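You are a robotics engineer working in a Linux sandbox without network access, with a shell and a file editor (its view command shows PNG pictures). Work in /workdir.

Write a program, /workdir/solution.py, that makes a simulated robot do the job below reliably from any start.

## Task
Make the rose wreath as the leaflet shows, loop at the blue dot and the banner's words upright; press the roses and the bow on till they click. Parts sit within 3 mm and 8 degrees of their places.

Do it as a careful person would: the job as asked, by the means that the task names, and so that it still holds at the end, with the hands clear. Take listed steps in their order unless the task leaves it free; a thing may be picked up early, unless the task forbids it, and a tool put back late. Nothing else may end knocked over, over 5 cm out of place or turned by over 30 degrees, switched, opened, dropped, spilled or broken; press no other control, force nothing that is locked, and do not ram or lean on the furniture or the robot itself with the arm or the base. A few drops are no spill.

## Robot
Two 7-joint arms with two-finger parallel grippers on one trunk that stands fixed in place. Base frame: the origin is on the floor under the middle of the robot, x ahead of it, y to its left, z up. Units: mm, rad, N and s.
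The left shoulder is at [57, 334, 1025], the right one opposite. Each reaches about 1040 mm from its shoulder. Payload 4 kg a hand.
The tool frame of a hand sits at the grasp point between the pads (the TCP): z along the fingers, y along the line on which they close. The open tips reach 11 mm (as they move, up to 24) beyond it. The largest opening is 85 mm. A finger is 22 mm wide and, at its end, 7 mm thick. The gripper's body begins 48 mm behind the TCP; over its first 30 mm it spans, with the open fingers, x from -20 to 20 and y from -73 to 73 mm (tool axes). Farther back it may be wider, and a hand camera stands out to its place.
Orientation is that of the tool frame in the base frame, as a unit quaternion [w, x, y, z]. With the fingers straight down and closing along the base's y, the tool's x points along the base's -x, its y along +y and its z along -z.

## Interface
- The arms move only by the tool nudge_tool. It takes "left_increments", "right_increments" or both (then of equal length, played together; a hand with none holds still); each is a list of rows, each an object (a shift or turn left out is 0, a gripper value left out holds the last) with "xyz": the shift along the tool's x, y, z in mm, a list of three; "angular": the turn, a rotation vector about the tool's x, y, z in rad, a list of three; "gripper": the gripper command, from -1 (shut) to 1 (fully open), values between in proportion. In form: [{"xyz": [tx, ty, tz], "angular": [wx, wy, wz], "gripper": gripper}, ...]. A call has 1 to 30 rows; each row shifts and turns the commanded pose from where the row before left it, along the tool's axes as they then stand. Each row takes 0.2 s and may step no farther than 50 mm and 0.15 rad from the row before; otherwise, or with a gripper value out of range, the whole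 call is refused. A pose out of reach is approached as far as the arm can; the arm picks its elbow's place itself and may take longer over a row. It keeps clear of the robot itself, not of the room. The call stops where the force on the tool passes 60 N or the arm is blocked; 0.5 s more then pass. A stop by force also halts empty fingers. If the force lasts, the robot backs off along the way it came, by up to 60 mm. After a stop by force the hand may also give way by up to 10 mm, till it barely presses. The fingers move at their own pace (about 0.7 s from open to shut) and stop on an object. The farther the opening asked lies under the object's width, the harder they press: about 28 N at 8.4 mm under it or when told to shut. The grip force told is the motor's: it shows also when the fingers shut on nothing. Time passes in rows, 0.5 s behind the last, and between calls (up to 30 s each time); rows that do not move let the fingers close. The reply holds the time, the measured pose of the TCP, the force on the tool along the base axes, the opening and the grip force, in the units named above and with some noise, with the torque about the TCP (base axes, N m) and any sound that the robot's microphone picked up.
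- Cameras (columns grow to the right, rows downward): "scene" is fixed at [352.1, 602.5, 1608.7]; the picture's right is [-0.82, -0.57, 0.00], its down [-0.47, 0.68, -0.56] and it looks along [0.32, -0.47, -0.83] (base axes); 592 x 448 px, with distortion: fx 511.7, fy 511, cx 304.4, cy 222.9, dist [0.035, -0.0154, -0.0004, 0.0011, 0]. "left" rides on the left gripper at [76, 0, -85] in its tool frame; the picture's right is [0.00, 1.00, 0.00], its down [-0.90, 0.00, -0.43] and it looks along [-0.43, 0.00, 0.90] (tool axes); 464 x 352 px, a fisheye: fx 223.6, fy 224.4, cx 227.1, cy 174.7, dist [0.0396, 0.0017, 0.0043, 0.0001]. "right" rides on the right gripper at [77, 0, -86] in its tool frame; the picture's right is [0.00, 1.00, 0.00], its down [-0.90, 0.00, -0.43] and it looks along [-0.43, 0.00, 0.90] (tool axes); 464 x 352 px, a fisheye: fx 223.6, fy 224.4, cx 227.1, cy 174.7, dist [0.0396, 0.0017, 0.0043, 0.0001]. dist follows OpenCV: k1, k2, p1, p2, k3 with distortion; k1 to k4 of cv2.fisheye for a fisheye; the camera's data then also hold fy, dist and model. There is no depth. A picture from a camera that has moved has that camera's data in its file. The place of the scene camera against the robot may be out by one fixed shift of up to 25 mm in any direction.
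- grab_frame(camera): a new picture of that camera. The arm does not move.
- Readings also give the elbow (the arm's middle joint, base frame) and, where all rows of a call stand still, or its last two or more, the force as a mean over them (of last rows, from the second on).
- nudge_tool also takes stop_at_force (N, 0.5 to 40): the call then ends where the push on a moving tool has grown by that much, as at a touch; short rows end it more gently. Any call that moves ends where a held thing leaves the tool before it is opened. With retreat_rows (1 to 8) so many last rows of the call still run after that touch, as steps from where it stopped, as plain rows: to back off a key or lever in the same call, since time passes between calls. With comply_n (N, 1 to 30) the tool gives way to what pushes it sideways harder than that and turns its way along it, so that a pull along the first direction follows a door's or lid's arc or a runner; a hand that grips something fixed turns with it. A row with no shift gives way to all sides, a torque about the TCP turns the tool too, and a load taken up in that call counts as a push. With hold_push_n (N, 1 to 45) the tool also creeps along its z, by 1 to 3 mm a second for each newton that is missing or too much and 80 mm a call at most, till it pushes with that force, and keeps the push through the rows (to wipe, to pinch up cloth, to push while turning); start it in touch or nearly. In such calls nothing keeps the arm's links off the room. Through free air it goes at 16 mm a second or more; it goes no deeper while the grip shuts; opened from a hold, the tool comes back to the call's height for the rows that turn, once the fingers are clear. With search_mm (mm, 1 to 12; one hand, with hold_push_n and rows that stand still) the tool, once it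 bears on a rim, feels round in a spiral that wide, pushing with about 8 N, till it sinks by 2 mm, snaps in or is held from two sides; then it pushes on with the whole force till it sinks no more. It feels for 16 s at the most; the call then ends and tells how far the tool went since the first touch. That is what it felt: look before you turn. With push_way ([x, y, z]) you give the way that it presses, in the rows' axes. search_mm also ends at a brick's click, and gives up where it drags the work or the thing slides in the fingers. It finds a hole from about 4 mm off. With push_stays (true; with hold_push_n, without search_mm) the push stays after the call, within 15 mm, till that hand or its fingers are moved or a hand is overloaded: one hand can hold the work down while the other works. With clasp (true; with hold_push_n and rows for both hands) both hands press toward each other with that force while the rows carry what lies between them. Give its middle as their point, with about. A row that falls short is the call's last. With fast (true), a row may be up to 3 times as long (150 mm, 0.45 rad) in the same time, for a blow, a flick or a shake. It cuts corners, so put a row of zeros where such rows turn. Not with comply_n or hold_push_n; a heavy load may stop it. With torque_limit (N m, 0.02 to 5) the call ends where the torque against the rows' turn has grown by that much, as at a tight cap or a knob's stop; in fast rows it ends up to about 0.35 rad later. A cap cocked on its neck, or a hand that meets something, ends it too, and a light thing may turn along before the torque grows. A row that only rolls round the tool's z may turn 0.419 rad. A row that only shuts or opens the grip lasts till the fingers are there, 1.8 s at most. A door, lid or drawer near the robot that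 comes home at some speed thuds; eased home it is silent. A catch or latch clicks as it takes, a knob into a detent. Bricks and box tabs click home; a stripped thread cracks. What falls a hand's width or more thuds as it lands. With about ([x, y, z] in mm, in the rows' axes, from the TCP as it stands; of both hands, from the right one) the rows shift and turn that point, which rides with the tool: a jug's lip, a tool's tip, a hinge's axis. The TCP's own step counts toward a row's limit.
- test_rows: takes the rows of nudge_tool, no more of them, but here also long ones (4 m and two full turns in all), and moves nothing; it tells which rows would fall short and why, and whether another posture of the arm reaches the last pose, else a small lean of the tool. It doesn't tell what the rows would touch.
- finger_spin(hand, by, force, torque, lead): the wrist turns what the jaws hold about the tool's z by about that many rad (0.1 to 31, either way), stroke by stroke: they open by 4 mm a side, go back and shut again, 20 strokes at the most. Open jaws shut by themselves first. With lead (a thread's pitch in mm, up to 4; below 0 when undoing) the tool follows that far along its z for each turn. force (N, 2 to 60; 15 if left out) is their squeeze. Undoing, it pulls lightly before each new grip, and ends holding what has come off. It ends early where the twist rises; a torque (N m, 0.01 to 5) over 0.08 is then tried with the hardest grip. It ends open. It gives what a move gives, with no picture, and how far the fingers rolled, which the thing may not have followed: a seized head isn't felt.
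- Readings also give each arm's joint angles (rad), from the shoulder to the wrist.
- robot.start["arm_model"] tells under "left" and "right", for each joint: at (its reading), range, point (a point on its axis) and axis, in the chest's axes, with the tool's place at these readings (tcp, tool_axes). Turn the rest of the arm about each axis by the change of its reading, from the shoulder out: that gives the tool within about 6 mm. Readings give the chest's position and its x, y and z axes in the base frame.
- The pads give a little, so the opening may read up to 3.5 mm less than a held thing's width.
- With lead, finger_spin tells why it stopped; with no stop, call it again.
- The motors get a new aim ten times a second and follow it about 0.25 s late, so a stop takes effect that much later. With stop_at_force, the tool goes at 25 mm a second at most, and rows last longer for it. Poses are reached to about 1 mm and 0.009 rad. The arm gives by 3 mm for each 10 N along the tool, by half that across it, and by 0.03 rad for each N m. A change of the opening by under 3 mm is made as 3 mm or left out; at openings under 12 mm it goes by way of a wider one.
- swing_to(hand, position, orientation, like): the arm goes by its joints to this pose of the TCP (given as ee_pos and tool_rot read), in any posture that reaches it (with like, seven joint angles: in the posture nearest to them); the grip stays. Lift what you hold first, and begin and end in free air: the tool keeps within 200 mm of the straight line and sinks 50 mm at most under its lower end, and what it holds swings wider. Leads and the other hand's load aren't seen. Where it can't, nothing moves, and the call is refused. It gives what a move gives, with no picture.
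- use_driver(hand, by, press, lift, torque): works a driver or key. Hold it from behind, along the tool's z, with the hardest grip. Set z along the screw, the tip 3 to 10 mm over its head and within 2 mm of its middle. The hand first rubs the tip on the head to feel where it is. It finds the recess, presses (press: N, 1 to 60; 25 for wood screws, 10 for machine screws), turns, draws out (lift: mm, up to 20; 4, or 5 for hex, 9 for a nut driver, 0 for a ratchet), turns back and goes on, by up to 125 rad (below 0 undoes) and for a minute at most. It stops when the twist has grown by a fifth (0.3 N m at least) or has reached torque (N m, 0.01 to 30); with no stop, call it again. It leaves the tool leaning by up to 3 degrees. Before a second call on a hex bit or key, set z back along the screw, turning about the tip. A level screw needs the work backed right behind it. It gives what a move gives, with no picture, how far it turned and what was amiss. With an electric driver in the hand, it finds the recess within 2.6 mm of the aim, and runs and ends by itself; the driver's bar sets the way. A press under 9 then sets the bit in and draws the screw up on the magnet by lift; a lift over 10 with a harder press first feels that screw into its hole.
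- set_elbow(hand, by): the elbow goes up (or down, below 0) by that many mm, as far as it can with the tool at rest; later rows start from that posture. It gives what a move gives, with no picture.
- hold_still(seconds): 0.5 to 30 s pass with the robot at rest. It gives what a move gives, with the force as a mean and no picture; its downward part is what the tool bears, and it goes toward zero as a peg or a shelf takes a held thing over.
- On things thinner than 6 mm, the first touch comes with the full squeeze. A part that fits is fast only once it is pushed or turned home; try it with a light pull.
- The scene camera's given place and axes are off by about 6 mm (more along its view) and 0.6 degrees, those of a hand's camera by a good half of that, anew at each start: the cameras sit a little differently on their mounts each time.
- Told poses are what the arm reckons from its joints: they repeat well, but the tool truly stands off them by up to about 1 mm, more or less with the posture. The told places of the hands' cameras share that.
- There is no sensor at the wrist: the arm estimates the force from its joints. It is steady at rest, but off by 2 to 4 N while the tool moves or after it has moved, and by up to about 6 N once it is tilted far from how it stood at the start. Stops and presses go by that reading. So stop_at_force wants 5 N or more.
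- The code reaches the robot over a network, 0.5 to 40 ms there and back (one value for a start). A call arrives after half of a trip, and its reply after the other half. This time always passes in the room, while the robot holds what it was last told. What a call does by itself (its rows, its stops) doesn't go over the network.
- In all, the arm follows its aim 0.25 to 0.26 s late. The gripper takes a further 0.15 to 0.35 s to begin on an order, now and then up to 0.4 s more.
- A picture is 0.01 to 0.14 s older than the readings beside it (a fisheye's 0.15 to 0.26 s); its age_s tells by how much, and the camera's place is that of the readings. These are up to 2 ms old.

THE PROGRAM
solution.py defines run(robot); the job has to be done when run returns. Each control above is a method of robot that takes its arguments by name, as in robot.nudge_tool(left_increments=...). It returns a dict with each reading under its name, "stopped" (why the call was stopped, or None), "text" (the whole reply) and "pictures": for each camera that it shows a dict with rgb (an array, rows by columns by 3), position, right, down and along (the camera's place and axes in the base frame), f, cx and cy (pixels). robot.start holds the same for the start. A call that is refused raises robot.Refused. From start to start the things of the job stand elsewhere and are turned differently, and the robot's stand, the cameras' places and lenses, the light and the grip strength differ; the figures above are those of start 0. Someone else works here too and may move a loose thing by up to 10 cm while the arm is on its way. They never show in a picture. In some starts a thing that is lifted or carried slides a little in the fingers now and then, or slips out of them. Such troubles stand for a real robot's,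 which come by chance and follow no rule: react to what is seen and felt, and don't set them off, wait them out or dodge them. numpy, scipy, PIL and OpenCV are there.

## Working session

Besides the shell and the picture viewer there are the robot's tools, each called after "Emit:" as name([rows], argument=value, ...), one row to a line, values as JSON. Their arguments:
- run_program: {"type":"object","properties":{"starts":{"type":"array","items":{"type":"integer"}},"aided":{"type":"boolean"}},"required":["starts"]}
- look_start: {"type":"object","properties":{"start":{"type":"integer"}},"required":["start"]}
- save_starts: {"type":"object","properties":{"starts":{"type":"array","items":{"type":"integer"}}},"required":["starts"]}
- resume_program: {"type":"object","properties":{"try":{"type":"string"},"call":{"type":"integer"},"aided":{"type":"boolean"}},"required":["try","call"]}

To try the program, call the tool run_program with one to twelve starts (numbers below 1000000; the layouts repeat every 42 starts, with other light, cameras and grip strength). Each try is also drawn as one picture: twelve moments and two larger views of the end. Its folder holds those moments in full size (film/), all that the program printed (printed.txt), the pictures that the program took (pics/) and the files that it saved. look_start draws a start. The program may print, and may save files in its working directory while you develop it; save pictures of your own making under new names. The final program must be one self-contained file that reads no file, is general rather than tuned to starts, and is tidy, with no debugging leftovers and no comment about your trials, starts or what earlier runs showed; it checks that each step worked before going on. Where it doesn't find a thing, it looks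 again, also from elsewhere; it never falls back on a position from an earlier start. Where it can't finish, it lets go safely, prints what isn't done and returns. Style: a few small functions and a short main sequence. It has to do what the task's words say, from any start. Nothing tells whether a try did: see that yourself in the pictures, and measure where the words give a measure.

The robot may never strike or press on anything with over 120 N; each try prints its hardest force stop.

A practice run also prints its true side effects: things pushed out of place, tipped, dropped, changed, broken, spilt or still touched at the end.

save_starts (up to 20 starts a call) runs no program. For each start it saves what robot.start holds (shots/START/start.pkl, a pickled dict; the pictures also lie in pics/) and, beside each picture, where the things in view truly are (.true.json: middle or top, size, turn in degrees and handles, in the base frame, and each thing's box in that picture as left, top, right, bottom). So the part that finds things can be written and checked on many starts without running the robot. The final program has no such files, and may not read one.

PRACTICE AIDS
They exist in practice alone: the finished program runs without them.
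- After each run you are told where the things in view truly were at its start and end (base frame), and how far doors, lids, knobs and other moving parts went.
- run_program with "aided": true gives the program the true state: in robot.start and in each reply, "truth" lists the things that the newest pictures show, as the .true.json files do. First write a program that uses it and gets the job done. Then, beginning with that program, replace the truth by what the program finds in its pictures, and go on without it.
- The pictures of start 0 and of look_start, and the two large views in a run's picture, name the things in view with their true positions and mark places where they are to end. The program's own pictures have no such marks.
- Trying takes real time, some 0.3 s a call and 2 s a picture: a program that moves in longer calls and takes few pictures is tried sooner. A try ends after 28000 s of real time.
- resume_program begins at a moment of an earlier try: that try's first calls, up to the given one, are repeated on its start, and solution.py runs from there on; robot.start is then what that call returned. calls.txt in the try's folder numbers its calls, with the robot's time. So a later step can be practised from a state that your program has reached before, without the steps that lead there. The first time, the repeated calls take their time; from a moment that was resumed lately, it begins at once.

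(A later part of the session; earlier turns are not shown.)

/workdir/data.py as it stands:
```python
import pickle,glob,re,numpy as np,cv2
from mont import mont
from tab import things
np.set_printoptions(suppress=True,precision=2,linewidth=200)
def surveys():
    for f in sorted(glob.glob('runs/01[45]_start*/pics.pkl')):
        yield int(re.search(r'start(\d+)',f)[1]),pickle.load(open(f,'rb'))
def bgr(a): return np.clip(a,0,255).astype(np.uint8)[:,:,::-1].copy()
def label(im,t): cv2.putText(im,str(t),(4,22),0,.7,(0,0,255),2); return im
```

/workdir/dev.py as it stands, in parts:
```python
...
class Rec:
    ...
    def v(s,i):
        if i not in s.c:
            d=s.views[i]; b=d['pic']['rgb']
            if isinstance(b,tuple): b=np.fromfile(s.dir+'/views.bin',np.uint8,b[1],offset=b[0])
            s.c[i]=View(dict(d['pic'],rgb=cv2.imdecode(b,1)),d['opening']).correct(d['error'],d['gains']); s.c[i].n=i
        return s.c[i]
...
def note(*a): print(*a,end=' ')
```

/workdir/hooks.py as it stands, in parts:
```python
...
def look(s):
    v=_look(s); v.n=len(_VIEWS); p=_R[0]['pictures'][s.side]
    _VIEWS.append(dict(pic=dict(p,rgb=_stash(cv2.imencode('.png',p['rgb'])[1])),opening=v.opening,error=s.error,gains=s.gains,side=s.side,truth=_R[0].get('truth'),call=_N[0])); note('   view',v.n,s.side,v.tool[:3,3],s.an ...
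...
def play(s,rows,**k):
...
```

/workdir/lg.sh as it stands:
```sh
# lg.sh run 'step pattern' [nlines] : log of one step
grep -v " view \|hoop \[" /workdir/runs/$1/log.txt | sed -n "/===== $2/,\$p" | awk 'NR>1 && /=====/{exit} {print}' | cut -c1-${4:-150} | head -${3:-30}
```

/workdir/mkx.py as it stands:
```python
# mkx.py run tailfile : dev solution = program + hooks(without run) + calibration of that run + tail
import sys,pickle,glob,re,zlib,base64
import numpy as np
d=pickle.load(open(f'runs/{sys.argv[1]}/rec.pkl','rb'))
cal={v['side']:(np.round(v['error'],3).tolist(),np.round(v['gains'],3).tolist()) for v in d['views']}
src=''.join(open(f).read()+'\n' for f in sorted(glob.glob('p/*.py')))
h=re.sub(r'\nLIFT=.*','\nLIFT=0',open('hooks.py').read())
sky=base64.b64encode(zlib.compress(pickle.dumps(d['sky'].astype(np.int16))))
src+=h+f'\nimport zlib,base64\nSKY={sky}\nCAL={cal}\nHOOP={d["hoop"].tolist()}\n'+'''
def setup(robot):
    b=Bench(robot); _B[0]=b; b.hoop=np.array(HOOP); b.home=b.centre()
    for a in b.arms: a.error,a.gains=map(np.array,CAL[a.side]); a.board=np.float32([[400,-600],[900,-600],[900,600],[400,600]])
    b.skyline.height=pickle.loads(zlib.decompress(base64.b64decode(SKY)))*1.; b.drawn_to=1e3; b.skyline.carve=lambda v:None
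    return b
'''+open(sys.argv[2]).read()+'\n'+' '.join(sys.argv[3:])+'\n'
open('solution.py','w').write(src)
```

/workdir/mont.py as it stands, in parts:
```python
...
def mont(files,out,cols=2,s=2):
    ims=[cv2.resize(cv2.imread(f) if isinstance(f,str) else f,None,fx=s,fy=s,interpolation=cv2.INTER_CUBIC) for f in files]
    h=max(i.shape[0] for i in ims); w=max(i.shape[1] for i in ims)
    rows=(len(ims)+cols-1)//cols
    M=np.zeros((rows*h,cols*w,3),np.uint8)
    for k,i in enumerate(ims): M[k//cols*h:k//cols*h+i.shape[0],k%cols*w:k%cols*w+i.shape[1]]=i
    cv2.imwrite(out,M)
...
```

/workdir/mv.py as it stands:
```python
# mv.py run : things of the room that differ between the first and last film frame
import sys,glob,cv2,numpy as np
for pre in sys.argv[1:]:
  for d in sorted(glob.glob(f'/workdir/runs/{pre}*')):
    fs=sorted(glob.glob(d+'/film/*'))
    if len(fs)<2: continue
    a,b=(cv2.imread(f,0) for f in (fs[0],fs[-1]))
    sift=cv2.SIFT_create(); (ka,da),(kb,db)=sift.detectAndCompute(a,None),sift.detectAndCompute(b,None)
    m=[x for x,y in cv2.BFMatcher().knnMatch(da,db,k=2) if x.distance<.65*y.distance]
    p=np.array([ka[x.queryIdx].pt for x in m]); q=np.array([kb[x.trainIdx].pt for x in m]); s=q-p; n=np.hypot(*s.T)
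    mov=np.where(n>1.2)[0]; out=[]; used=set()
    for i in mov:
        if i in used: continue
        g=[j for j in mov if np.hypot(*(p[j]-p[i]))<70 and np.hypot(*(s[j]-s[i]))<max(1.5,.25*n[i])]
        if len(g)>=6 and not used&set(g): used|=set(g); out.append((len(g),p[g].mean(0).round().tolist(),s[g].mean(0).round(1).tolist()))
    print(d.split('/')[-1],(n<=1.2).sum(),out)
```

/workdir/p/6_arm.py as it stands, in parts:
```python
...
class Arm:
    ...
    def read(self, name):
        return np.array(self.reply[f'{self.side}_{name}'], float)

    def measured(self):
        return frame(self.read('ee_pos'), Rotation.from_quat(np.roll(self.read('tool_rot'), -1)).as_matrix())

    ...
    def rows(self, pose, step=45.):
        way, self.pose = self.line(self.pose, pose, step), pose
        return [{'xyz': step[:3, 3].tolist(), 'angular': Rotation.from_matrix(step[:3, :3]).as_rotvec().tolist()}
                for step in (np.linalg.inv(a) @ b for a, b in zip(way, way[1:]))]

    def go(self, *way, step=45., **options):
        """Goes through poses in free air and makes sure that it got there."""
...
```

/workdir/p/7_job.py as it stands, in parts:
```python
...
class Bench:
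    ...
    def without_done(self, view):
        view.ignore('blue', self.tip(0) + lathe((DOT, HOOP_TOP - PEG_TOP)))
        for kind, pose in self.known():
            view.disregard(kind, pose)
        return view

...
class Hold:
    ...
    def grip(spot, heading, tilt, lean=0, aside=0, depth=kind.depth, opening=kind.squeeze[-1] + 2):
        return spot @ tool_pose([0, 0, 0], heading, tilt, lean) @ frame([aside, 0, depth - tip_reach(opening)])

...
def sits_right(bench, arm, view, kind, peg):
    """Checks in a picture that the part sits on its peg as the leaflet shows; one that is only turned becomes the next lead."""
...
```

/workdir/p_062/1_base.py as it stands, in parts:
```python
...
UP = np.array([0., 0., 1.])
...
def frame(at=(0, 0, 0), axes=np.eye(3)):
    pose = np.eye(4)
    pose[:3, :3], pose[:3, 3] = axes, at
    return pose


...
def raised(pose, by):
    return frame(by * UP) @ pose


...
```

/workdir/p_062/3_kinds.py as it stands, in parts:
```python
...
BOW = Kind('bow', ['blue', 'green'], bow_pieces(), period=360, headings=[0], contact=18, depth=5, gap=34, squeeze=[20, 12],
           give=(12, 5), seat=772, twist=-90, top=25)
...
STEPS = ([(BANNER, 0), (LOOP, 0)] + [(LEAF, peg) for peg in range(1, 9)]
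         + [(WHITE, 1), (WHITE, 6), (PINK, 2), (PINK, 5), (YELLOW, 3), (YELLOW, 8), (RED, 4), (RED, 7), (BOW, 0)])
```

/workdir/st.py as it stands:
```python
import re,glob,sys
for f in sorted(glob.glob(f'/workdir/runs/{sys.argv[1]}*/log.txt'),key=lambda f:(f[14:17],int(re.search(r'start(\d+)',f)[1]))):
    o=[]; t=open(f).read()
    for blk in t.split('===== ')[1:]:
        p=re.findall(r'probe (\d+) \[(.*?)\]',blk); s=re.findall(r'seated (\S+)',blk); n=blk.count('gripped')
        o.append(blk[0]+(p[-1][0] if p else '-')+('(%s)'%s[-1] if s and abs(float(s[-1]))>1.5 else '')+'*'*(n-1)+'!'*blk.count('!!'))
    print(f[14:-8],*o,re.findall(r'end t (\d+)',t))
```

Emit:
run_program(starts=[300,332,294,295,301,302,303,304])

```text
start 300: the program ran to its end; ended at 1060 s after 727 calls; force stops 0; side effects: none; picture: runs/067_start300/film.png
truly, at the start (base frame, mm): wreath hoop middle [696.0, 67.0, 765.0], turned -88.0 degrees; greeting banner middle [790.0, 350.0, 769.0], turned -93.0 degrees; hanging loop middle [692.0, 266.0, 769.0], turned 177.0 degrees; leaf pair middle [585.0, 452.0, 768.0], turned -93.0 degrees; leaf pair middle [580.0, 360.0, 768.0], turned -93.0 degrees; leaf pair middle [576.0, 268.0, 768.0], turned -93.0 degrees; leaf pair middle [643.0, 449.0, 768.0], turned -93.0 degrees; leaf pair middle [638.0, 357.0, 768.0], turned -93.0 degrees; leaf pair middle [634.0, 266.0, 768.0], turned -93.0 degrees; leaf pair middle [701.0, 447.0, 768.0], turned -93.0 degrees; leaf pair middle [696.0, 355.0, 768.0], turned -93.0 degrees; wreath rose middle [730.0, -236.0, 774.0], turned -94.0 degrees; wreath rose middle [553.0, -158.0, 774.0], turned -7.0 degrees; wreath rose middle [829.0, -256.0, 774.0], turned 110.0 degrees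; wreath rose middle [604.0, -380.0, 774.0], turned -13.0 degrees; wreath rose middle [696.0, -402.0, 765.0], turned -124.0 degrees
truly, at the end (base frame, mm): wreath hoop middle [610.0, 72.0, 765.0], turned -88.0 degrees; greeting banner middle [626.0, 74.0, 761.0], turned -87.0 degrees; hanging loop middle [721.0, 77.0, 765.0], turned -87.0 degrees; leaf pair middle [559.0, 151.0, 767.0], turned -37.0 degrees; leaf pair middle [523.0, 37.0, 767.0], turned -137.0 degrees; leaf pair middle [683.0, 16.0, 767.0], turned -17.0 degrees; leaf pair middle [630.0, -18.0, 767.0], turned -57.0 degrees; leaf pair middle [566.0, -10.0, 767.0], turned -98.0 degrees; leaf pair middle [679.0, 135.0, 767.0], turned -118.0 degrees; wreath rose middle [678.0, 135.0, 789.0], turned -155.0 degrees; wreath rose middle [622.0, 165.0, 789.0], turned 14.0 degrees; wreath rose middle [683.0, 16.0, 789.0], turned 128.0 degrees; wreath rose middle [524.0, 37.0, 789.0], turned -44.0 degrees; wreath rose middle [567.0, -10.0, 789.0], turned -48.0 degrees; wreath rose middle [630.0, -18.0, 789.0], turned -111.0 degrees; wreath rose middle [560.0, 151.0, 789.0], turned -49.0 degrees

start 332: the program ran to its end; ended at 1072 s after 762 calls; force stops 0; side effects: none; picture: runs/067_start332/film.png
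truly, at the start (base frame, mm): wreath hoop middle [707.0, 73.0, 765.0], turned -87.0 degrees; greeting banner middle [782.0, 354.0, 769.0], turned -90.0 degrees; hanging loop middle [687.0, 265.0, 769.0], turned 180.0 degrees; leaf pair middle [572.0, 447.0, 768.0], turned -90.0 degrees; leaf pair middle [572.0, 355.0, 768.0], turned -90.0 degrees; leaf pair middle [571.0, 263.0, 768.0], turned -90.0 degrees; leaf pair middle [630.0, 446.0, 768.0], turned -90.0 degrees; leaf pair middle [630.0, 354.0, 768.0], turned -90.0 degrees; leaf pair middle [629.0, 262.0, 768.0], turned -90.0 degrees; leaf pair middle [688.0, 446.0, 768.0], turned -90.0 degrees; leaf pair middle [688.0, 354.0, 768.0], turned -90.0 degrees; wreath rose middle [753.0, -259.0, 774.0], turned -5.0 degrees; wreath rose middle [575.0, -118.0, 774.0], turned 139.0 degrees; wreath rose middle [840.0, -242.0, 774.0], turned 41.0 degrees; wreath rose middle [590.0, -363.0, 774.0], turned 21.0 degrees; wreath rose middle [713.0, -334.0, 774.0], turned -75.0 degrees
truly, at the end (base frame, mm): wreath hoop middle [609.0, 76.0, 765.0], turned -86.0 degrees; greeting banner middle [625.0, 76.0, 761.0], turned -86.0 degrees; hanging loop middle [720.0, 83.0, 765.0], turned -86.0 degrees; leaf pair middle [632.0, -14.0, 767.0], turned -55.0 degrees; leaf pair middle [524.0, 38.0, 767.0], turned -135.0 degrees; leaf pair middle [556.0, 153.0, 767.0], turned -36.0 degrees; leaf pair middle [676.0, 140.0, 767.0], turned -116.0 degrees; leaf pair middle [618.0, 169.0, 767.0], turned 104.0 degrees; leaf pair middle [568.0, -8.0, 767.0], turned -96.0 degrees; leaf pair middle [684.0, 21.0, 767.0], turned -16.0 degrees; leaf pair middle [519.0, 101.0, 767.0], turned -176.0 degrees; wreath rose middle [675.0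, 140.0, 789.0], turned -38.0 degrees; wreath rose middle [524.0, 38.0, 789.0], turned 147.0 degrees; wreath rose middle [684.0, 21.0, 789.0], turned 62.0 degrees; wreath rose middle [631.0, -15.0, 789.0], turned 82.0 degrees; wreath rose middle [618.0, 168.0, 789.0], turned 51.0 degrees
Peg 0: the bow does not sit right.

start 294: the program ran to its end; ended at 918 s after 647 calls; force stops 0; side effects: none; picture: runs/067_start294/film.png
truly, at the start (base frame, mm): wreath hoop middle [693.0, 67.0, 765.0], turned -90.0 degrees; greeting banner middle [790.0, 343.0, 769.0], turned -93.0 degrees; hanging loop middle [691.0, 260.0, 769.0], turned 177.0 degrees; leaf pair middle [585.0, 447.0, 768.0], turned -93.0 degrees; leaf pair middle [580.0, 355.0, 768.0], turned -93.0 degrees; leaf pair middle [575.0, 263.0, 768.0], turned -93.0 degrees; leaf pair middle [643.0, 444.0, 768.0], turned -93.0 degrees; leaf pair middle [638.0, 352.0, 768.0], turned -93.0 degrees; leaf pair middle [633.0, 260.0, 768.0], turned -93.0 degrees; leaf pair middle [701.0, 440.0, 768.0], turned -93.0 degrees; leaf pair middle [696.0, 348.0, 768.0], turned -93.0 degrees; wreath rose middle [674.0, -269.0, 774.0], turned 123.0 degrees; wreath rose middle [574.0, -117.0, 774.0], turned 135.0 degrees; wreath rose middle [833.0, -239.0, 774.0], turned 122.0 degrees; wreath rose middle [586.0, -329.0, 774.0], turned -95.0 degrees; wreath rose middle [662.0, -356.0, 774.0], turned -17.0 degrees
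truly, at the end (base frame, mm): wreath hoop middle [612.0, 69.0, 765.0], turned -89.0 degrees; greeting banner middle [629.0, 69.0, 761.0], turned -89.0 degrees; hanging loop middle [724.0, 71.0, 765.0], turned -89.0 degrees; leaf pair middle [685.0, 11.0, 767.0], turned -19.0 degrees; leaf pair middle [524.0, 100.0, 767.0], turned 1.0 degrees; leaf pair middle [627.0, 161.0, 767.0], turned 99.0 degrees; leaf pair middle [525.0, 36.0, 767.0], turned -139.0 degrees; leaf pair middle [565.0, 149.0, 767.0], turned -39.0 degrees; leaf pair middle [567.0, -12.0, 767.0], turned 81.0 degrees; leaf pair middle [682.0, 131.0, 767.0], turned -119.0 degrees; leaf pair middle [630.0, -22.0, 767.0], turned -59.0 degrees; wreath rose middle [682.0, 130.0, 789.0], turned 25.0 degrees; wreath rose middle [525.0, 36.0, 789.0], turned 158.0 degrees; wreath rose middle [684.0, 11.0, 789.0], turned 140.0 degrees; wreath rose middle [630.0, -22.0, 789.0], turned -36.0 degrees; wreath rose middle [627.0, 161.0, 789.0], turned -109.0 degrees

start 295: the program ran to its end; ended at 885 s after 638 calls; force stops 0; side effects: none; picture: runs/067_start295/film.png
truly, at the start (base frame, mm): wreath hoop middle [534.0, -44.0, 765.0], turned -81.0 degrees; greeting banner middle [635.0, 255.0, 769.0], turned -90.0 degrees; hanging loop middle [541.0, 166.0, 769.0], turned 180.0 degrees; leaf pair middle [425.0, 347.0, 768.0], turned -90.0 degrees; leaf pair middle [425.0, 255.0, 768.0], turned -90.0 degrees; leaf pair middle [425.0, 163.0, 768.0], turned -90.0 degrees; leaf pair middle [483.0, 347.0, 768.0], turned -90.0 degrees; leaf pair middle [483.0, 255.0, 768.0], turned -90.0 degrees; leaf pair middle [483.0, 163.0, 768.0], turned -90.0 degrees; leaf pair middle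 [541.0, 347.0, 768.0], turned -90.0 degrees; leaf pair middle [541.0, 255.0, 768.0], turned -90.0 degrees; wreath rose middle [541.0, -321.0, 774.0], turned 150.0 degrees; wreath rose middle [377.0, -233.0, 765.0], turned -80.0 degrees; wreath rose middle [640.0, -372.0, 774.0], turned 114.0 degrees; wreath rose middle [391.0, -501.0, 765.0], turned 138.0 degrees; wreath rose middle [533.0, -412.0, 774.0], turned 114.0 degrees
truly, at the end (base frame, mm): wreath hoop middle [534.0, -47.0, 765.0], turned -80.0 degrees; greeting banner middle [550.0, -45.0, 761.0], turned -80.0 degrees; hanging loop middle [643.0, -28.0, 765.0], turned -80.0 degrees; leaf pair middle [534.0, 45.0, 767.0], turned -68.0 degrees; leaf pair middle [502.0, -135.0, 767.0], turned -90.0 degrees; leaf pair middle [453.0, -93.0, 767.0], turned -130.0 degrees; leaf pair middle [443.0, -31.0, 767.0], turned -170.0 degrees; leaf pair middle [593.0, 23.0, 767.0], turned -110.0 degrees; leaf pair middle [474.0, 24.0, 767.0], turned -30.0 degrees; leaf pair middle [565.0, -135.0, 767.0], turned -50.0 degrees; leaf pair middle [614.0, -94.0, 767.0], turned -10.0 degrees; wreath rose middle [594.0, 24.0, 789.0], turned -175.0 degrees; wreath rose middle [534.0, 46.0, 789.0], turned -119.0 degrees; wreath rose middle [474.0, 24.0, 789.0], turned 146.0 degrees; wreath rose middle [565.0, -135.0, 789.0], turned -159.0 degrees; wreath rose middle [453.0, -93.0, 789.0], turned 151.0 degrees

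start 301: the program ran to its end; ended at 1075 s after 740 calls; force stops 0; side effects: none; picture: runs/067_start301/film.png
truly, at the start (base frame, mm): wreath hoop middle [638.0, 62.0, 765.0], turned -98.0 degrees; greeting banner middle [740.0, 361.0, 769.0], turned -88.0 degrees; hanging loop middle [649.0, 269.0, 769.0], turned -178.0 degrees; leaf pair middle [527.0, 445.0, 768.0], turned -88.0 degrees; leaf pair middle [530.0, 354.0, 768.0], turned -88.0 degrees; leaf pair middle [534.0, 262.0, 768.0], turned -88.0 degrees; leaf pair middle [585.0, 448.0, 768.0], turned -88.0 degrees; leaf pair middle [588.0, 356.0, 768.0], turned -88.0 degrees; leaf pair middle [592.0, 264.0, 768.0], turned -88.0 degrees; leaf pair middle [643.0, 450.0, 768.0], turned -88.0 degrees; leaf pair middle [646.0, 358.0, 768.0], turned -88.0 degrees; wreath rose middle [619.0, -269.0, 774.0], turned -133.0 degrees; wreath rose middle [565.0, -131.0, 774.0], turned 108.0 degrees; wreath rose middle [690.0, -232.0, 774.0], turned 168.0 degrees; wreath rose middle [494.0, -323.0, 774.0], turned 151.0 degrees; wreath rose middle [628.0, -357.0, 774.0], turned 92.0 degrees
truly, at the end (base frame, mm): wreath hoop middle [612.0, 65.0, 765.0], turned -98.0 degrees; greeting banner middle [627.0, 63.0, 761.0], turned -98.0 degrees; hanging loop middle [722.0, 50.0, 765.0], turned -98.0 degrees; leaf pair middle [674.0, -4.0, 767.0], turned -27.0 degrees; leaf pair middle [529.0, 110.0, 767.0], turned -8.0 degrees; leaf pair middle [615.0, -28.0, 767.0], turned -68.0 degrees; leaf pair middle [640.0, 154.0, 767.0], turned -88.0 degrees; leaf pair middle [690.0, 114.0, 767.0], turned -128.0 degrees; leaf pair middle [520.0, 47.0, 767.0], turned -148.0 degrees; leaf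 pair middle [577.0, 152.0, 767.0], turned -48.0 degrees; leaf pair middle [554.0, -7.0, 767.0], turned -108.0 degrees; wreath rose middle [691.0, 114.0, 789.0], turned 135.0 degrees; wreath rose middle [641.0, 154.0, 789.0], turned 133.0 degrees; wreath rose middle [577.0, 152.0, 789.0], turned -157.0 degrees; wreath rose middle [530.0, 109.0, 789.0], turned -103.0 degrees; wreath rose middle [521.0, 46.0, 789.0], turned 133.0 degrees
Peg 8: the right arm was stopped: stopped in row 7 (right hand): the held thing left the tool; the commanded pose is now the measured one.
Peg 0: the right arm was stopped: stopped in row 5 (right hand): the held thing left the tool; the commanded pose is now the measured one.
Peg 0: the right arm did not get to [705.  58. 826.].

start 302: the program ran to its end; ended at 897 s after 649 calls; force stops 0; side effects: none; picture: runs/067_start302/film.png
truly, at the start (base frame, mm): wreath hoop middle [681.0, -56.0, 765.0], turned -89.0 degrees; greeting banner middle [724.0, 241.0, 769.0], turned -94.0 degrees; hanging loop middle [623.0, 160.0, 769.0], turned 176.0 degrees; leaf pair middle [521.0, 349.0, 768.0], turned -94.0 degrees; leaf pair middle [514.0, 258.0, 768.0], turned -94.0 degrees; leaf pair middle [507.0, 166.0, 768.0], turned -94.0 degrees; leaf pair middle [579.0, 345.0, 768.0], turned -94.0 degrees; leaf pair middle [572.0, 253.0, 768.0], turned -94.0 degrees; leaf pair middle [565.0, 162.0, 768.0], turned -94.0 degrees; leaf pair middle [637.0, 340.0, 768.0], turned -94.0 degrees; leaf pair middle [630.0, 249.0, 768.0], turned -94.0 degrees; wreath rose middle [645.0, -334.0, 774.0], turned -135.0 degrees; wreath rose middle [555.0, -291.0, 774.0], turned 25.0 degrees; wreath rose middle [775.0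, -328.0, 774.0], turned 102.0 degrees; wreath rose middle [560.0, -465.0, 774.0], turned -119.0 degrees; wreath rose middle [666.0, -421.0, 774.0], turned 14.0 degrees
truly, at the end (base frame, mm): wreath hoop middle [621.0, -53.0, 765.0], turned -90.0 degrees; greeting banner middle [637.0, -53.0, 761.0], turned -90.0 degrees; hanging loop middle [733.0, -52.0, 765.0], turned -90.0 degrees; leaf pair middle [636.0, 39.0, 767.0], turned -79.0 degrees; leaf pair middle [693.0, -113.0, 767.0], turned -19.0 degrees; leaf pair middle [535.0, -86.0, 767.0], turned -139.0 degrees; leaf pair middle [534.0, -23.0, 767.0], turned -178.0 degrees; leaf pair middle [574.0, 27.0, 767.0], turned -39.0 degrees; leaf pair middle [576.0, -134.0, 767.0], turned -99.0 degrees; leaf pair middle [639.0, -144.0, 767.0], turned -59.0 degrees; leaf pair middle [692.0, 7.0, 767.0], turned -119.0 degrees; wreath rose middle [692.0, 7.0, 789.0], turned 129.0 degrees; wreath rose middle [534.0, -86.0, 789.0], turned 43.0 degrees; wreath rose middle [574.0, 27.0, 789.0], turned 135.0 degrees; wreath rose middle [534.0, -22.0, 789.0], turned -141.0 degrees; wreath rose middle [637.0, 38.0, 789.0], turned 86.0 degrees

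start 303: the program ran to its end; ended at 880 s after 640 calls; force stops 0; side effects: none; picture: runs/067_start303/film.png
truly, at the start (base frame, mm): wreath hoop middle [622.0, -87.0, 765.0], turned -91.0 degrees; greeting banner middle [685.0, 205.0, 769.0], turned -90.0 degrees; hanging loop middle [591.0, 116.0, 769.0], turned 180.0 degrees; leaf pair middle [475.0, 297.0, 768.0], turned -90.0 degrees; leaf pair middle [475.0, 205.0, 768.0], turned -90.0 degrees; leaf pair middle [475.0, 113.0, 768.0], turned -90.0 degrees; leaf pair middle [533.0, 297.0, 768.0], turned -90.0 degrees; leaf pair middle [533.0, 205.0, 768.0], turned -90.0 degrees; leaf pair middle [533.0, 113.0, 768.0], turned -90.0 degrees; leaf pair middle [591.0, 297.0, 768.0], turned -90.0 degrees; leaf pair middle [591.0, 205.0, 768.0], turned -90.0 degrees; wreath rose middle [554.0, -372.0, 774.0], turned -29.0 degrees; wreath rose middle [502.0, -286.0, 774.0], turned -93.0 degrees; wreath rose middle [756.0, -454.0, 765.0], turned 45.0 degrees; wreath rose middle [493.0, -465.0, 774.0], turned -93.0 degrees; wreath rose middle [587.0, -483.0, 774.0], turned -96.0 degrees
truly, at the end (base frame, mm): wreath hoop middle [598.0, -88.0, 765.0], turned -92.0 degrees; greeting banner middle [614.0, -88.0, 761.0], turned -92.0 degrees; hanging loop middle [709.0, -91.0, 765.0], turned -92.0 degrees; leaf pair middle [549.0, -167.0, 767.0], turned -101.0 degrees; leaf pair middle [553.0, -6.0, 767.0], turned -41.0 degrees; leaf pair middle [667.0, -149.0, 767.0], turned -21.0 degrees; leaf pair middle [511.0, -53.0, 767.0], turned 179.0 degrees; leaf pair middle [612.0, -180.0, 767.0], turned -61.0 degrees; leaf pair middle [510.0, -118.0, 767.0], turned -142.0 degrees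; leaf pair middle [671.0, -30.0, 767.0], turned -122.0 degrees; leaf pair middle [616.0, 4.0, 767.0], turned -81.0 degrees; wreath rose middle [670.0, -30.0, 789.0], turned -1.0 degrees; wreath rose middle [509.0, -117.0, 789.0], turned -72.0 degrees; wreath rose middle [667.0, -149.0, 789.0], turned 10.0 degrees; wreath rose middle [511.0, -54.0, 789.0], turned 22.0 degrees; wreath rose middle [616.0, 3.0, 789.0], turned -46.0 degrees

start 304: the program ran to its end; ended at 1386 s after 957 calls; force stops 0; side effects: none; picture: runs/067_start304/film.png
truly, at the start (base frame, mm): wreath hoop middle [677.0, 21.0, 765.0], turned -89.0 degrees; greeting banner middle [777.0, 302.0, 769.0], turned -90.0 degrees; hanging loop middle [684.0, 212.0, 769.0], turned -180.0 degrees; leaf pair middle [567.0, 393.0, 768.0], turned -90.0 degrees; leaf pair middle [567.0, 301.0, 768.0], turned -90.0 degrees; leaf pair middle [568.0, 209.0, 768.0], turned -90.0 degrees; leaf pair middle [625.0, 393.0, 768.0], turned -90.0 degrees; leaf pair middle [625.0, 301.0, 768.0], turned -90.0 degrees; leaf pair middle [626.0, 209.0, 768.0], turned -90.0 degrees; leaf pair middle [683.0, 393.0, 768.0], turned -90.0 degrees; leaf pair middle [683.0, 301.0, 768.0], turned -90.0 degrees; wreath rose middle [673.0, -271.0, 774.0], turned -113.0 degrees; wreath rose middle [562.0, -238.0, 774.0], turned -3.0 degrees; wreath rose middle [767.0, -312.0, 774.0], turned -6.0 degrees; wreath rose middle [630.0, -451.0, 765.0], turned -50.0 degrees; wreath rose middle [696.0, -400.0, 774.0], turned 31.0 degrees
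truly, at the end (base frame, mm): wreath hoop middle [621.0, 22.0, 765.0], turned -89.0 degrees; greeting banner middle [637.0, 23.0, 761.0], turned -89.0 degrees; hanging loop middle [733.0, 25.0, 765.0], turned -89.0 degrees; leaf pair middle [573.0, 102.0, 767.0], turned -39.0 degrees; leaf pair middle [535.0, -12.0, 767.0], turned -139.0 degrees; leaf pair middle [694.0, -36.0, 767.0], turned -19.0 degrees; leaf pair middle [639.0, -69.0, 767.0], turned -58.0 degrees; leaf pair middle [577.0, -59.0, 767.0], turned -100.0 degrees; leaf pair middle [533.0, 52.0, 767.0], turned -178.0 degrees; leaf pair middle [691.0, 84.0, 767.0], turned -119.0 degrees; wreath rose middle [690.0, 84.0, 789.0], turned 164.0 degrees; wreath rose middle [635.0, 114.0, 789.0], turned -61.0 degrees; wreath rose middle [572.0, 102.0, 789.0], turned 40.0 degrees; wreath rose middle [639.0, -69.0, 789.0], turned 30.0 degrees; wreath rose middle [534.0, -12.0, 789.0], turned 67.0 degrees; wreath rose middle [576.0, -59.0, 789.0], turned 7.0 degrees
Peg 0: the right arm was stopped: stopped in row 5 (right hand): the held thing left the tool; the commanded pose is now the measured one.
Peg 0: the bow does not sit right.
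Peg 0: the bow does not sit right.
Peg 0: the bow does not sit right.
Peg 0: the bow does not sit right.
Peg 0: the bow does not sit right.
Peg 0: the bow does not sit right.
```

```bash
cd /workdir; cat > rs.sh <<'E'
python st.py $1; python mv.py $1 | grep -v "\[\]$"; grep -B1 "final" runs/$1*/log.txt | grep check | sed 's/.*check//' | tr '\n' ';'; echo; for f in runs/$1*/log.txt; do grep rss $f | tail -1 | cut -d' ' -f3; done | tr '\n' ' '
E
sh rs.sh 067
```

```text
067_start294 b0 l0 l4 l5 l0 l0 l4 l0 l0 l0 w0 w0 p0 p0 y0 y0 r0 r0 b0 ['918']
067_start295 b0 l0 l0 l0 l0 l0 l0 l0 l2 l0 w0 w0 p0* p0 y0 y0 r0 r0* b0 ['884']
067_start300 b0 l0 l0 l0 l0 l1 l4 l0 l4 l0 w0 w0* p0 p4* y0 y0 r0 r0 b0* ['1060']
067_start301 b0 l0 l0 l0 l0 l0 l0 l0 l0 l0 w0 w0 p0 p3 y0 y0**! r0 r0 b4**!! ['1075']
067_start302 b4 l0 l0 l0 l0 l0 l0 l0 l4 l0 w0 w0 p0 p0 y0 y0 r0 r0 b0* ['897']
067_start303 b0 l0 l0 l3 l0 l0 l0 l0 l4 l0 w0 w0 p0 p0 y0 y0* r0 r0 b0 ['879']
067_start304 b0 l0 l0 l0 l0 l0 l0 l0 l4 l0 w0 w0 p0 p0 y0 y0 r0 r0* b0********!!!!!!! ['1385']
067_start332 b0 l0 l0 l3 l0 l0 l0 l0 l0 l0 w0 w4* p0 p0 y0 y0 r0 r0 b5(1.70)**! ['1071']
 <0.4 0.1 1.5|-1.0 0.1 -0.0> 0.04; <-0.1 0.1 1.5|-0.5 -0.2 -0.1> 0.05; <-0.3 0.5 1.5|-3.9 0.1 0.0> 0.05; <-0.2 0.7 1.5|-3.5 0.0 0.0> 0.04; <-0.3 0.8 1.5|-3.2 -0.3 -0.1> 0.03; <0.8 0.6 1.5|-1.7 -0.2 0.0> 0.05; <0.2 0.4 1.5|-1.6 -0.1 -0.0> 0.04; <1.1 0.3 1.5|-2.4 0.0 -0.0> 0.04;
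211 237 230 232 208 225 232 225 
```

```bash
cd /workdir; sh lg.sh 067_start304 'bow 0' 400 140 | grep -v "pinch\|tries\|first\|detour\| peg \[" | awk '/plan/{p=$0;next} /gripped/{print p} {print}' | head -80; echo;  sh lg.sh 067_start332 'bow 0' 400 140 | grep -v "pinch\|tries\|first\|detour\| peg \[" | awk '/plan/{p=$0;next} /gripped/{print p} {print}'
```

```text
c575 ===== bow 0 t 803.70
c575 rss 199
c580 plan bow <837.8 -396.8 756.0|-116.5 -0.0 -0.0> 0.05 False 26.51 12 0.00 34 [-116.5 -6.7 -13.4]
c595 gripped 17.80 10.40
c596 set down <635.8 -348.4 756.2|-90.0 -1.8 -0.2> [-90.0 -2.0 0.0]
c612 plan bow <629.3 -348.3 756.1|-90.1 0.0 -0.0> 0.05 True 6.25 16 0.00 34 [-90.1 10.0 -0.0]
c628 gripped 16.60 6.80
c629    event stopped in row 5 (right hand): the held thing left the tool; the commanded pose is now the measured one None 
c629 !! Peg 0: the right arm was stopped: stopped in row 5 (right hand): the held thing left the tool; the commanded pose is now the measure
c636 check <1.6 5.9 1.5|-6.3 -0.6 -0.5> 0.93
c648 plan bow <629.4 -345.1 756.0|-89.2 0.0 -0.0> 0.06 True 6.17 16 0.00 34 [-89.2 10.0 0.1]
c664 gripped 16.60 7.30
c667 in hand <-2.3 0.5 0.5|-0.3 0.5 2.5> 0.04
c670 probe 0 [0.0 0.0 0.0] -0.51 [-0.9 0.8 0.8] 7.10
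c671 seated 1.29 [-0.5 0.3 3.8]
c672 in hand <0.1 -0.5 0.5|0.0 -0.9 -1.1> 0.06
c672 on peg <0.5 -0.8 3.1|0.4 0.9 3.3>
c675 check <0.1 -0.6 1.5|-7.0 -0.2 -0.1> 0.05
c675 !! Peg 0: the bow does not sit right.
c682 check <0.7 1.0 1.5|-7.0 -0.0 0.1> 0.05
c693 plan bow <713.4 25.4 774.3|-95.7 0.0 0.0> 0.06 True 6.74 20 0.00 34 [-95.7 19.9 -2.0]
c709 gripped 15.90 8.30
c712 in hand <-1.2 -0.7 0.4|0.3 0.1 -1.9> 0.03
c715 probe 0 [0.0 0.0 0.0] -0.18 [-1.6 0.9 1.2] 8.00
c716 seated 1.22 [-1.4 0.9 3.7]
c717 in hand <0.5 -0.0 0.2|-0.3 -2.4 -0.1> 0.05
c717 on peg <0.2 0.2 2.8|-0.1 -2.3 -0.1>
c720 check <0.7 -0.1 1.5|-8.6 -0.2 -0.0> 0.05
c720 !! Peg 0: the bow does not sit right.
c727 check <0.6 1.0 1.5|-8.9 -0.1 0.0> 0.05
c739 plan bow <713.4 25.6 774.2|-97.3 0.0 0.0> 0.06 True 6.83 24 0.00 34 [-97.3 19.8 -2.5]
c756 gripped 15.90 7.10
c759 in hand <-0.6 -0.9 0.3|-0.3 -1.1 -2.2> 0.03
c762 probe 0 [0.0 0.0 0.0] -0.08 [-1.7 0.7 2.1] 7.20
c763 seated 1.42 [-2.1 0.3 3.9]
c764 in hand <-0.1 0.5 0.4|-0.2 0.1 1.7> 0.05
c764 on peg <-0.1 0.6 3.3|-0.1 -0.2 1.7>
c767 check <0.3 0.0 1.5|-8.7 -0.2 -0.1> 0.05
c767 !! Peg 0: the bow does not sit right.
c774 check <0.8 1.2 1.5|-9.1 -0.0 -0.0> 0.05
c785 plan bow <712.6 25.7 774.4|-97.5 0.0 -0.0> 0.06 True 6.76 28 0.00 34 [-97.5 19.8 -2.6]
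c798 gripped 15.90 14.50
c801 in hand <-0.4 -1.0 0.2|-0.3 -0.9 -2.5> 0.03
c804 probe 0 [0.0 0.0 0.0] 0.17 [-1.3 1.5 2.6] 14.60
c805 seated 1.47 [-1.4 1.5 5.0]
c806 in hand <-0.1 0.5 0.5|-0.0 0.3 1.8> 0.05
c806 on peg <-0.2 0.5 3.4|0.1 0.5 1.7>
c809 check <0.3 0.3 1.5|-8.6 -0.2 -0.1> 0.06
c809 !! Peg 0: the bow does not sit right.
c816 check <0.7 1.2 1.5|-8.8 -0.0 0.0> 0.05
c827 plan bow <713.1 25.7 774.3|-97.3 0.0 -0.0> 0.06 True 6.73 32 0.00 34 [-97.3 19.8 -2.5]
c845 gripped 15.90 10.70
c848 in hand <-0.2 -1.0 0.3|0.3 -1.5 -2.6> 0.03
c851 probe 0 [0.0 0.0 0.0] 0.23 [-0.3 1.5 1.0] 11.60
c852 seated 1.53 [-1.2 1.7 3.6]
c853 in hand <-0.3 0.6 0.7|-0.1 1.7 2.1> 0.05
c853 on peg <-0.2 0.6 3.7|0.0 1.9 2.1>
c856 check <0.4 0.2 1.5|-8.9 -0.1 -0.1> 0.06
c856 !! Peg 0: the bow does not sit right.
c863 check <0.7 1.2 1.5|-9.4 -0.0 0.0> 0.05
c875 plan bow <713.2 25.5 774.5|-97.6 0.0 0.0> 0.06 True 6.78 36 0.00 34 [-97.6 19.8 -2.6]
c887 gripped 15.90 4.90
c890 in hand <-0.4 -0.8 0.4|0.0 -1.2 -2.0> 0.03
c893 probe 0 [0.0 0.0 0.0] -0.18 [-0.5 1.5 1.6] 4.20
c894 seated 1.42 [0.1 1.4 4.2]
c895 in hand <0.2 0.1 0.6|-0.3 -1.0 0.6> 0.04
c895 on peg <0.2 0.2 3.5|-0.2 -1.1 0.7>
c898 check <0.4 0.2 1.5|-8.5 -0.2 -0.1> 0.05
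c898 !! Peg 0: the bow does not sit right.
c905 check <0.7 1.2 1.5|-8.6 -0.1 0.0> 0.06
c917 plan bow <712.8 25.3 774.4|-97.1 0.0 -0.0> 0.07 True 6.75 40 0.00 34 [-97.1 19.8 -2.5]
c935 gripped 15.90 6.90
c938 in hand <-1.1 -0.5 0.4|0.1 1.4 -1.1> 0.04
c941 probe 0 [0.0 0.0 0.0] 0.41 [-0.7 1.8 1.2] 6.80
c942 seated 1.31 [-1.0 1.2 3.6]
c943 in hand <0.1 0.2 0.6|-0.2 -1.8 0.6> 0.05
c943 on peg <-0.2 0.4 3.4|-0.4 -1.6 0.5>
c946 check <0.8 -0.6 1.5|-1.6 -0.1 -0.0> 0.05
c949    event None snap 
c949 press 7 1.45 [-4.9 -1.0 11.6] True

c620 ===== bow 0 t 861.70
c620 rss 212
c625 plan bow <827.2 -338.8 756.0|91.5 0.0 -0.0> 0.06 False 11.17 12 0.00 34 [-88.5 0.3 -10.0]
c641 gripped 16.10 8.50
c642 set down <599.6 -288.6 756.2|-75.0 -1.9 0.1> [-255.0 -1.9 -0.5]
c657 plan bow <599.7 -286.7 756.0|-74.5 -0.0 -0.0> 0.06 True 8.77 16 0.00 34 [-74.5 14.5 4.0]
c671 gripped 16.40 12.50
c674 in hand <-2.0 0.2 0.5|-0.4 -0.5 1.6> 0.04
c679 probe 0 [0.0 0.0 0.0] 3.70 [2.1 0.4 4.7] 12.50
c682 probe 1 [-0.1 1.5 0.0] 0.26 [3.6 0.4 -1.3] 12.70
c683 seated 1.76 [2.8 -0.4 1.9]
c684 in hand <-0.3 -0.4 0.7|-0.2 0.5 -0.9> 0.06
c684 on peg <0.0 0.2 4.0|-0.3 2.7 3.4>
c687 check <-0.7 0.8 1.5|-6.7 -0.2 -0.1> 0.05
c687 !! Peg 0: the bow does not sit right.
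c694 check <-0.5 1.1 1.5|-6.3 0.2 -0.0> 0.05
c705 plan bow <701.2 83.4 774.0|-92.7 -0.0 -0.0> 0.06 True 11.19 16 0.00 34 [-93.4 14.7 -5.8]
c718 gripped 16.40 8.50
c721 in hand <0.8 -1.7 0.7|0.2 -1.4 -3.9> 0.04
c724 probe 0 [0.0 0.0 0.0] 4.69 [1.2 1.0 5.0] 8.00
c729 probe 1 [-0.1 1.5 0.1] 5.40 [2.3 -0.4 5.9] 7.90
c732 probe 2 [1.2 0.8 0.4] 4.93 [2.4 1.2 4.8] 7.40
c737 probe 3 [1.3 -0.6 0.3] 5.50 [3.3 0.4 4.6] 7.80
c741 probe 4 [0.1 -1.5 -0.1] 4.90 [2.2 0.7 6.7] 7.90
c746 probe 5 [-1.2 -0.8 -0.4] 0.10 [1.7 0.8 0.8] 7.90
c747 seated 1.70 [2.0 1.7 4.4]
c748 in hand <0.3 0.5 0.6|0.0 -1.3 1.4> 0.05
c748 on peg <1.4 -0.4 3.2|0.0 -1.4 1.9>
c751 check <1.3 -0.1 1.5|-2.3 -0.2 -0.1> 0.05
c754    event None snap 
c754 press 7 1.82 [-1.8 -1.6 10.1] True
c760 check <1.1 0.3 1.5|-2.4 0.0 -0.0> 0.04
c760 final True
c762 rss 225
c762 end t 1071.50
```

```bash
cd /workdir; cat > x3.py <<'E'
def _run(robot):
    b=setup(robot); b.done=STEPS[:18]; a=b.right; a.pose=a.measured(); a.gap=34
    def chk(t): note(t,a.read('ee_pos'),a.read('force'),a.read('opening')); a.leads[BOW]=[]; sits_right(b,a,b.without_done(a.look()),BOW,0)
    chk('held')
    if UPBY: a.play(a.rows(raised(a.pose,UPBY))+[{}]); chk('raised')
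    for g in GAPS: a.grip(g); chk('open')
    a.go(a.pose @ frame(-12 * UP),step=8); chk('back')
    a.go(raised(a.pose,25),step=8); chk('up')
E
python mkx.py 067_start304 x3.py 'UPBY,GAPS=0,[34]'
```

```text
(no output)
```

Emit:
resume_program(try="067_start304", call=717)

```text
start 304: the program ran to its end; ended at 1031 s after 7 calls; force stops 0; side effects: none; picture: runs/068_start304/film.png
truly, at the start (base frame, mm): wreath hoop middle [677.0, 21.0, 765.0], turned -89.0 degrees; greeting banner middle [777.0, 302.0, 769.0], turned -90.0 degrees; hanging loop middle [684.0, 212.0, 769.0], turned -180.0 degrees; leaf pair middle [567.0, 393.0, 768.0], turned -90.0 degrees; leaf pair middle [567.0, 301.0, 768.0], turned -90.0 degrees; leaf pair middle [568.0, 209.0, 768.0], turned -90.0 degrees; leaf pair middle [625.0, 393.0, 768.0], turned -90.0 degrees; leaf pair middle [625.0, 301.0, 768.0], turned -90.0 degrees; leaf pair middle [626.0, 209.0, 768.0], turned -90.0 degrees; leaf pair middle [683.0, 393.0, 768.0], turned -90.0 degrees; leaf pair middle [683.0, 301.0, 768.0], turned -90.0 degrees; wreath rose middle [673.0, -271.0, 774.0], turned -113.0 degrees; wreath rose middle [562.0, -238.0, 774.0], turned -3.0 degrees; wreath rose middle [767.0, -312.0, 774.0], turned -6.0 degrees; wreath rose middle [630.0, -451.0, 765.0], turned -50.0 degrees; wreath rose middle [696.0, -400.0, 774.0], turned 31.0 degrees
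truly, at the end (base frame, mm): wreath hoop middle [621.0, 22.0, 765.0], turned -89.0 degrees; greeting banner middle [638.0, 23.0, 761.0], turned -88.0 degrees; hanging loop middle [733.0, 26.0, 765.0], turned -89.0 degrees; leaf pair middle [574.0, 102.0, 767.0], turned -38.0 degrees; leaf pair middle [535.0, -12.0, 767.0], turned -139.0 degrees; leaf pair middle [694.0, -35.0, 767.0], turned -19.0 degrees; leaf pair middle [640.0, -69.0, 767.0], turned -58.0 degrees; leaf pair middle [578.0, -59.0, 767.0], turned -100.0 degrees; leaf pair middle [534.0, 52.0, 767.0], turned -178.0 degrees; leaf pair middle [691.0, 84.0, 767.0], turned -119.0 degrees; leaf pair middle [636.0, 115.0, 767.0], turned 102.0 degrees; wreath rose middle [691.0, 84.0, 789.0], turned 164.0 degrees; wreath rose middle [635.0, 114.0, 789.0], turned -61.0 degrees; wreath rose middle [573.0, 102.0, 789.0], turned 40.0 degrees; wreath rose middle [640.0, -69.0, 789.0], turned 30.0 degrees; wreath rose middle [535.0, -11.0, 789.0], turned 67.0 degrees
```

```bash
cd /workdir; grep -v view runs/068*/log.txt | cut -c1-120; python - <<'E'
from dev import *
R=Rec('068_start304'); A=[]
for i in range(4):
    im=bgr(R.v(i).rgb)[120:290,140:320]; A.append(label(cv2.resize(im,None,fx=2,fy=2,interpolation=cv2.INTER_CUBIC),'v%d'%i))
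mont(A,'v/a.png',4,1)
E
```

```text
c0 held [713.7 17.3 813.5] [-1.4 0.9 3.7] 15.90
c1 check <-0.2 2.2 1.5|-0.1 0.0 0.1> 0.06
c2 open [713.7 17.2 812.2] [-1.4 2.2 2.2] 34.40
c3 check <0.1 2.6 1.5|-8.7 -0.3 -0.2> 0.07
c3 peg [7.5 -2.5 0.0] 0.08 [-0.1 2.5 9.4]
c4 back [713.4 12.8 823.5] [-2.3 2.7 0.8] 34.40
c5 check <-0.2 2.5 1.5|-8.6 -0.1 -0.1> 0.06
c6 up [713.4 12.5 849.0] [-1.5 0.5 0.2] 34.40
c7 check <0.1 2.6 1.5|-8.7 -0.2 -0.1> 0.06
c7 peg [7.0 -1.0 0.0] 0.06 [-0.1 1.8 9.5]
c7 rss 116
c7 end t 1031.30
```

View /workdir/v/a.png

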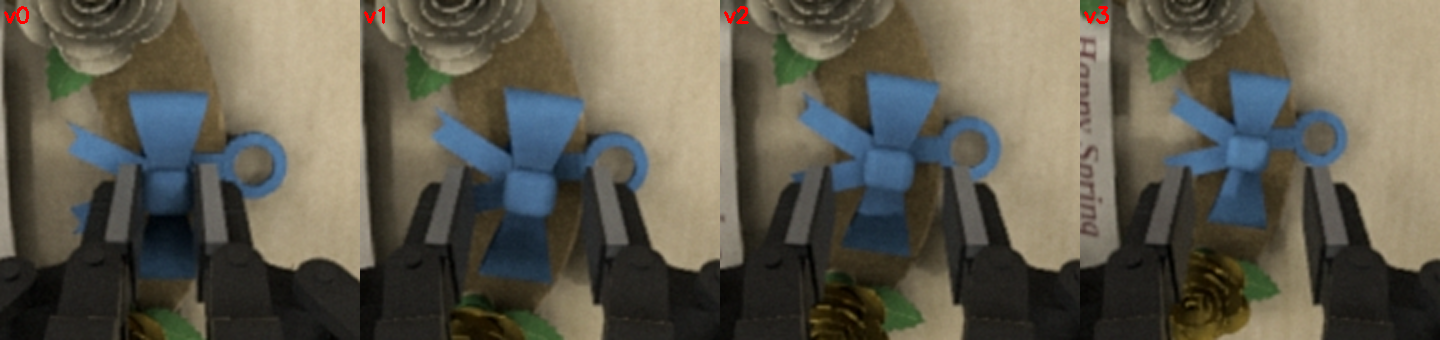

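```bash
cd /workdir; python mkx.py 067_start304 x3.py 'UPBY,GAPS=2.5,[34]'
```

```text
(no output)
```

Emit:
resume_program(try="067_start304", call=717)

```text
start 304: the program ran to its end; ended at 1032 s after 9 calls; force stops 0; side effects: none; picture: runs/069_start304/film.png
truly, at the start (base frame, mm): wreath hoop middle [677.0, 21.0, 765.0], turned -89.0 degrees; greeting banner middle [777.0, 302.0, 769.0], turned -90.0 degrees; hanging loop middle [684.0, 212.0, 769.0], turned -180.0 degrees; leaf pair middle [567.0, 393.0, 768.0], turned -90.0 degrees; leaf pair middle [567.0, 301.0, 768.0], turned -90.0 degrees; leaf pair middle [568.0, 209.0, 768.0], turned -90.0 degrees; leaf pair middle [625.0, 393.0, 768.0], turned -90.0 degrees; leaf pair middle [625.0, 301.0, 768.0], turned -90.0 degrees; leaf pair middle [626.0, 209.0, 768.0], turned -90.0 degrees; leaf pair middle [683.0, 393.0, 768.0], turned -90.0 degrees; leaf pair middle [683.0, 301.0, 768.0], turned -90.0 degrees; wreath rose middle [673.0, -271.0, 774.0], turned -113.0 degrees; wreath rose middle [562.0, -238.0, 774.0], turned -3.0 degrees; wreath rose middle [767.0, -312.0, 774.0], turned -6.0 degrees; wreath rose middle [630.0, -451.0, 765.0], turned -50.0 degrees; wreath rose middle [696.0, -400.0, 774.0], turned 31.0 degrees
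truly, at the end (base frame, mm): wreath hoop middle [621.0, 22.0, 765.0], turned -89.0 degrees; greeting banner middle [638.0, 23.0, 761.0], turned -88.0 degrees; hanging loop middle [733.0, 26.0, 765.0], turned -89.0 degrees; leaf pair middle [574.0, 102.0, 767.0], turned -38.0 degrees; leaf pair middle [535.0, -12.0, 767.0], turned -139.0 degrees; leaf pair middle [694.0, -35.0, 767.0], turned -19.0 degrees; leaf pair middle [640.0, -69.0, 767.0], turned -58.0 degrees; leaf pair middle [578.0, -59.0, 767.0], turned -100.0 degrees; leaf pair middle [534.0, 52.0, 767.0], turned -178.0 degrees; leaf pair middle [691.0, 84.0, 767.0], turned -119.0 degrees; leaf pair middle [636.0, 115.0, 767.0], turned 102.0 degrees; wreath rose middle [691.0, 84.0, 789.0], turned 164.0 degrees; wreath rose middle [635.0, 114.0, 789.0], turned -61.0 degrees; wreath rose middle [573.0, 102.0, 789.0], turned 40.0 degrees; wreath rose middle [640.0, -69.0, 789.0], turned 30.0 degrees; wreath rose middle [535.0, -11.0, 789.0], turned 67.0 degrees
```

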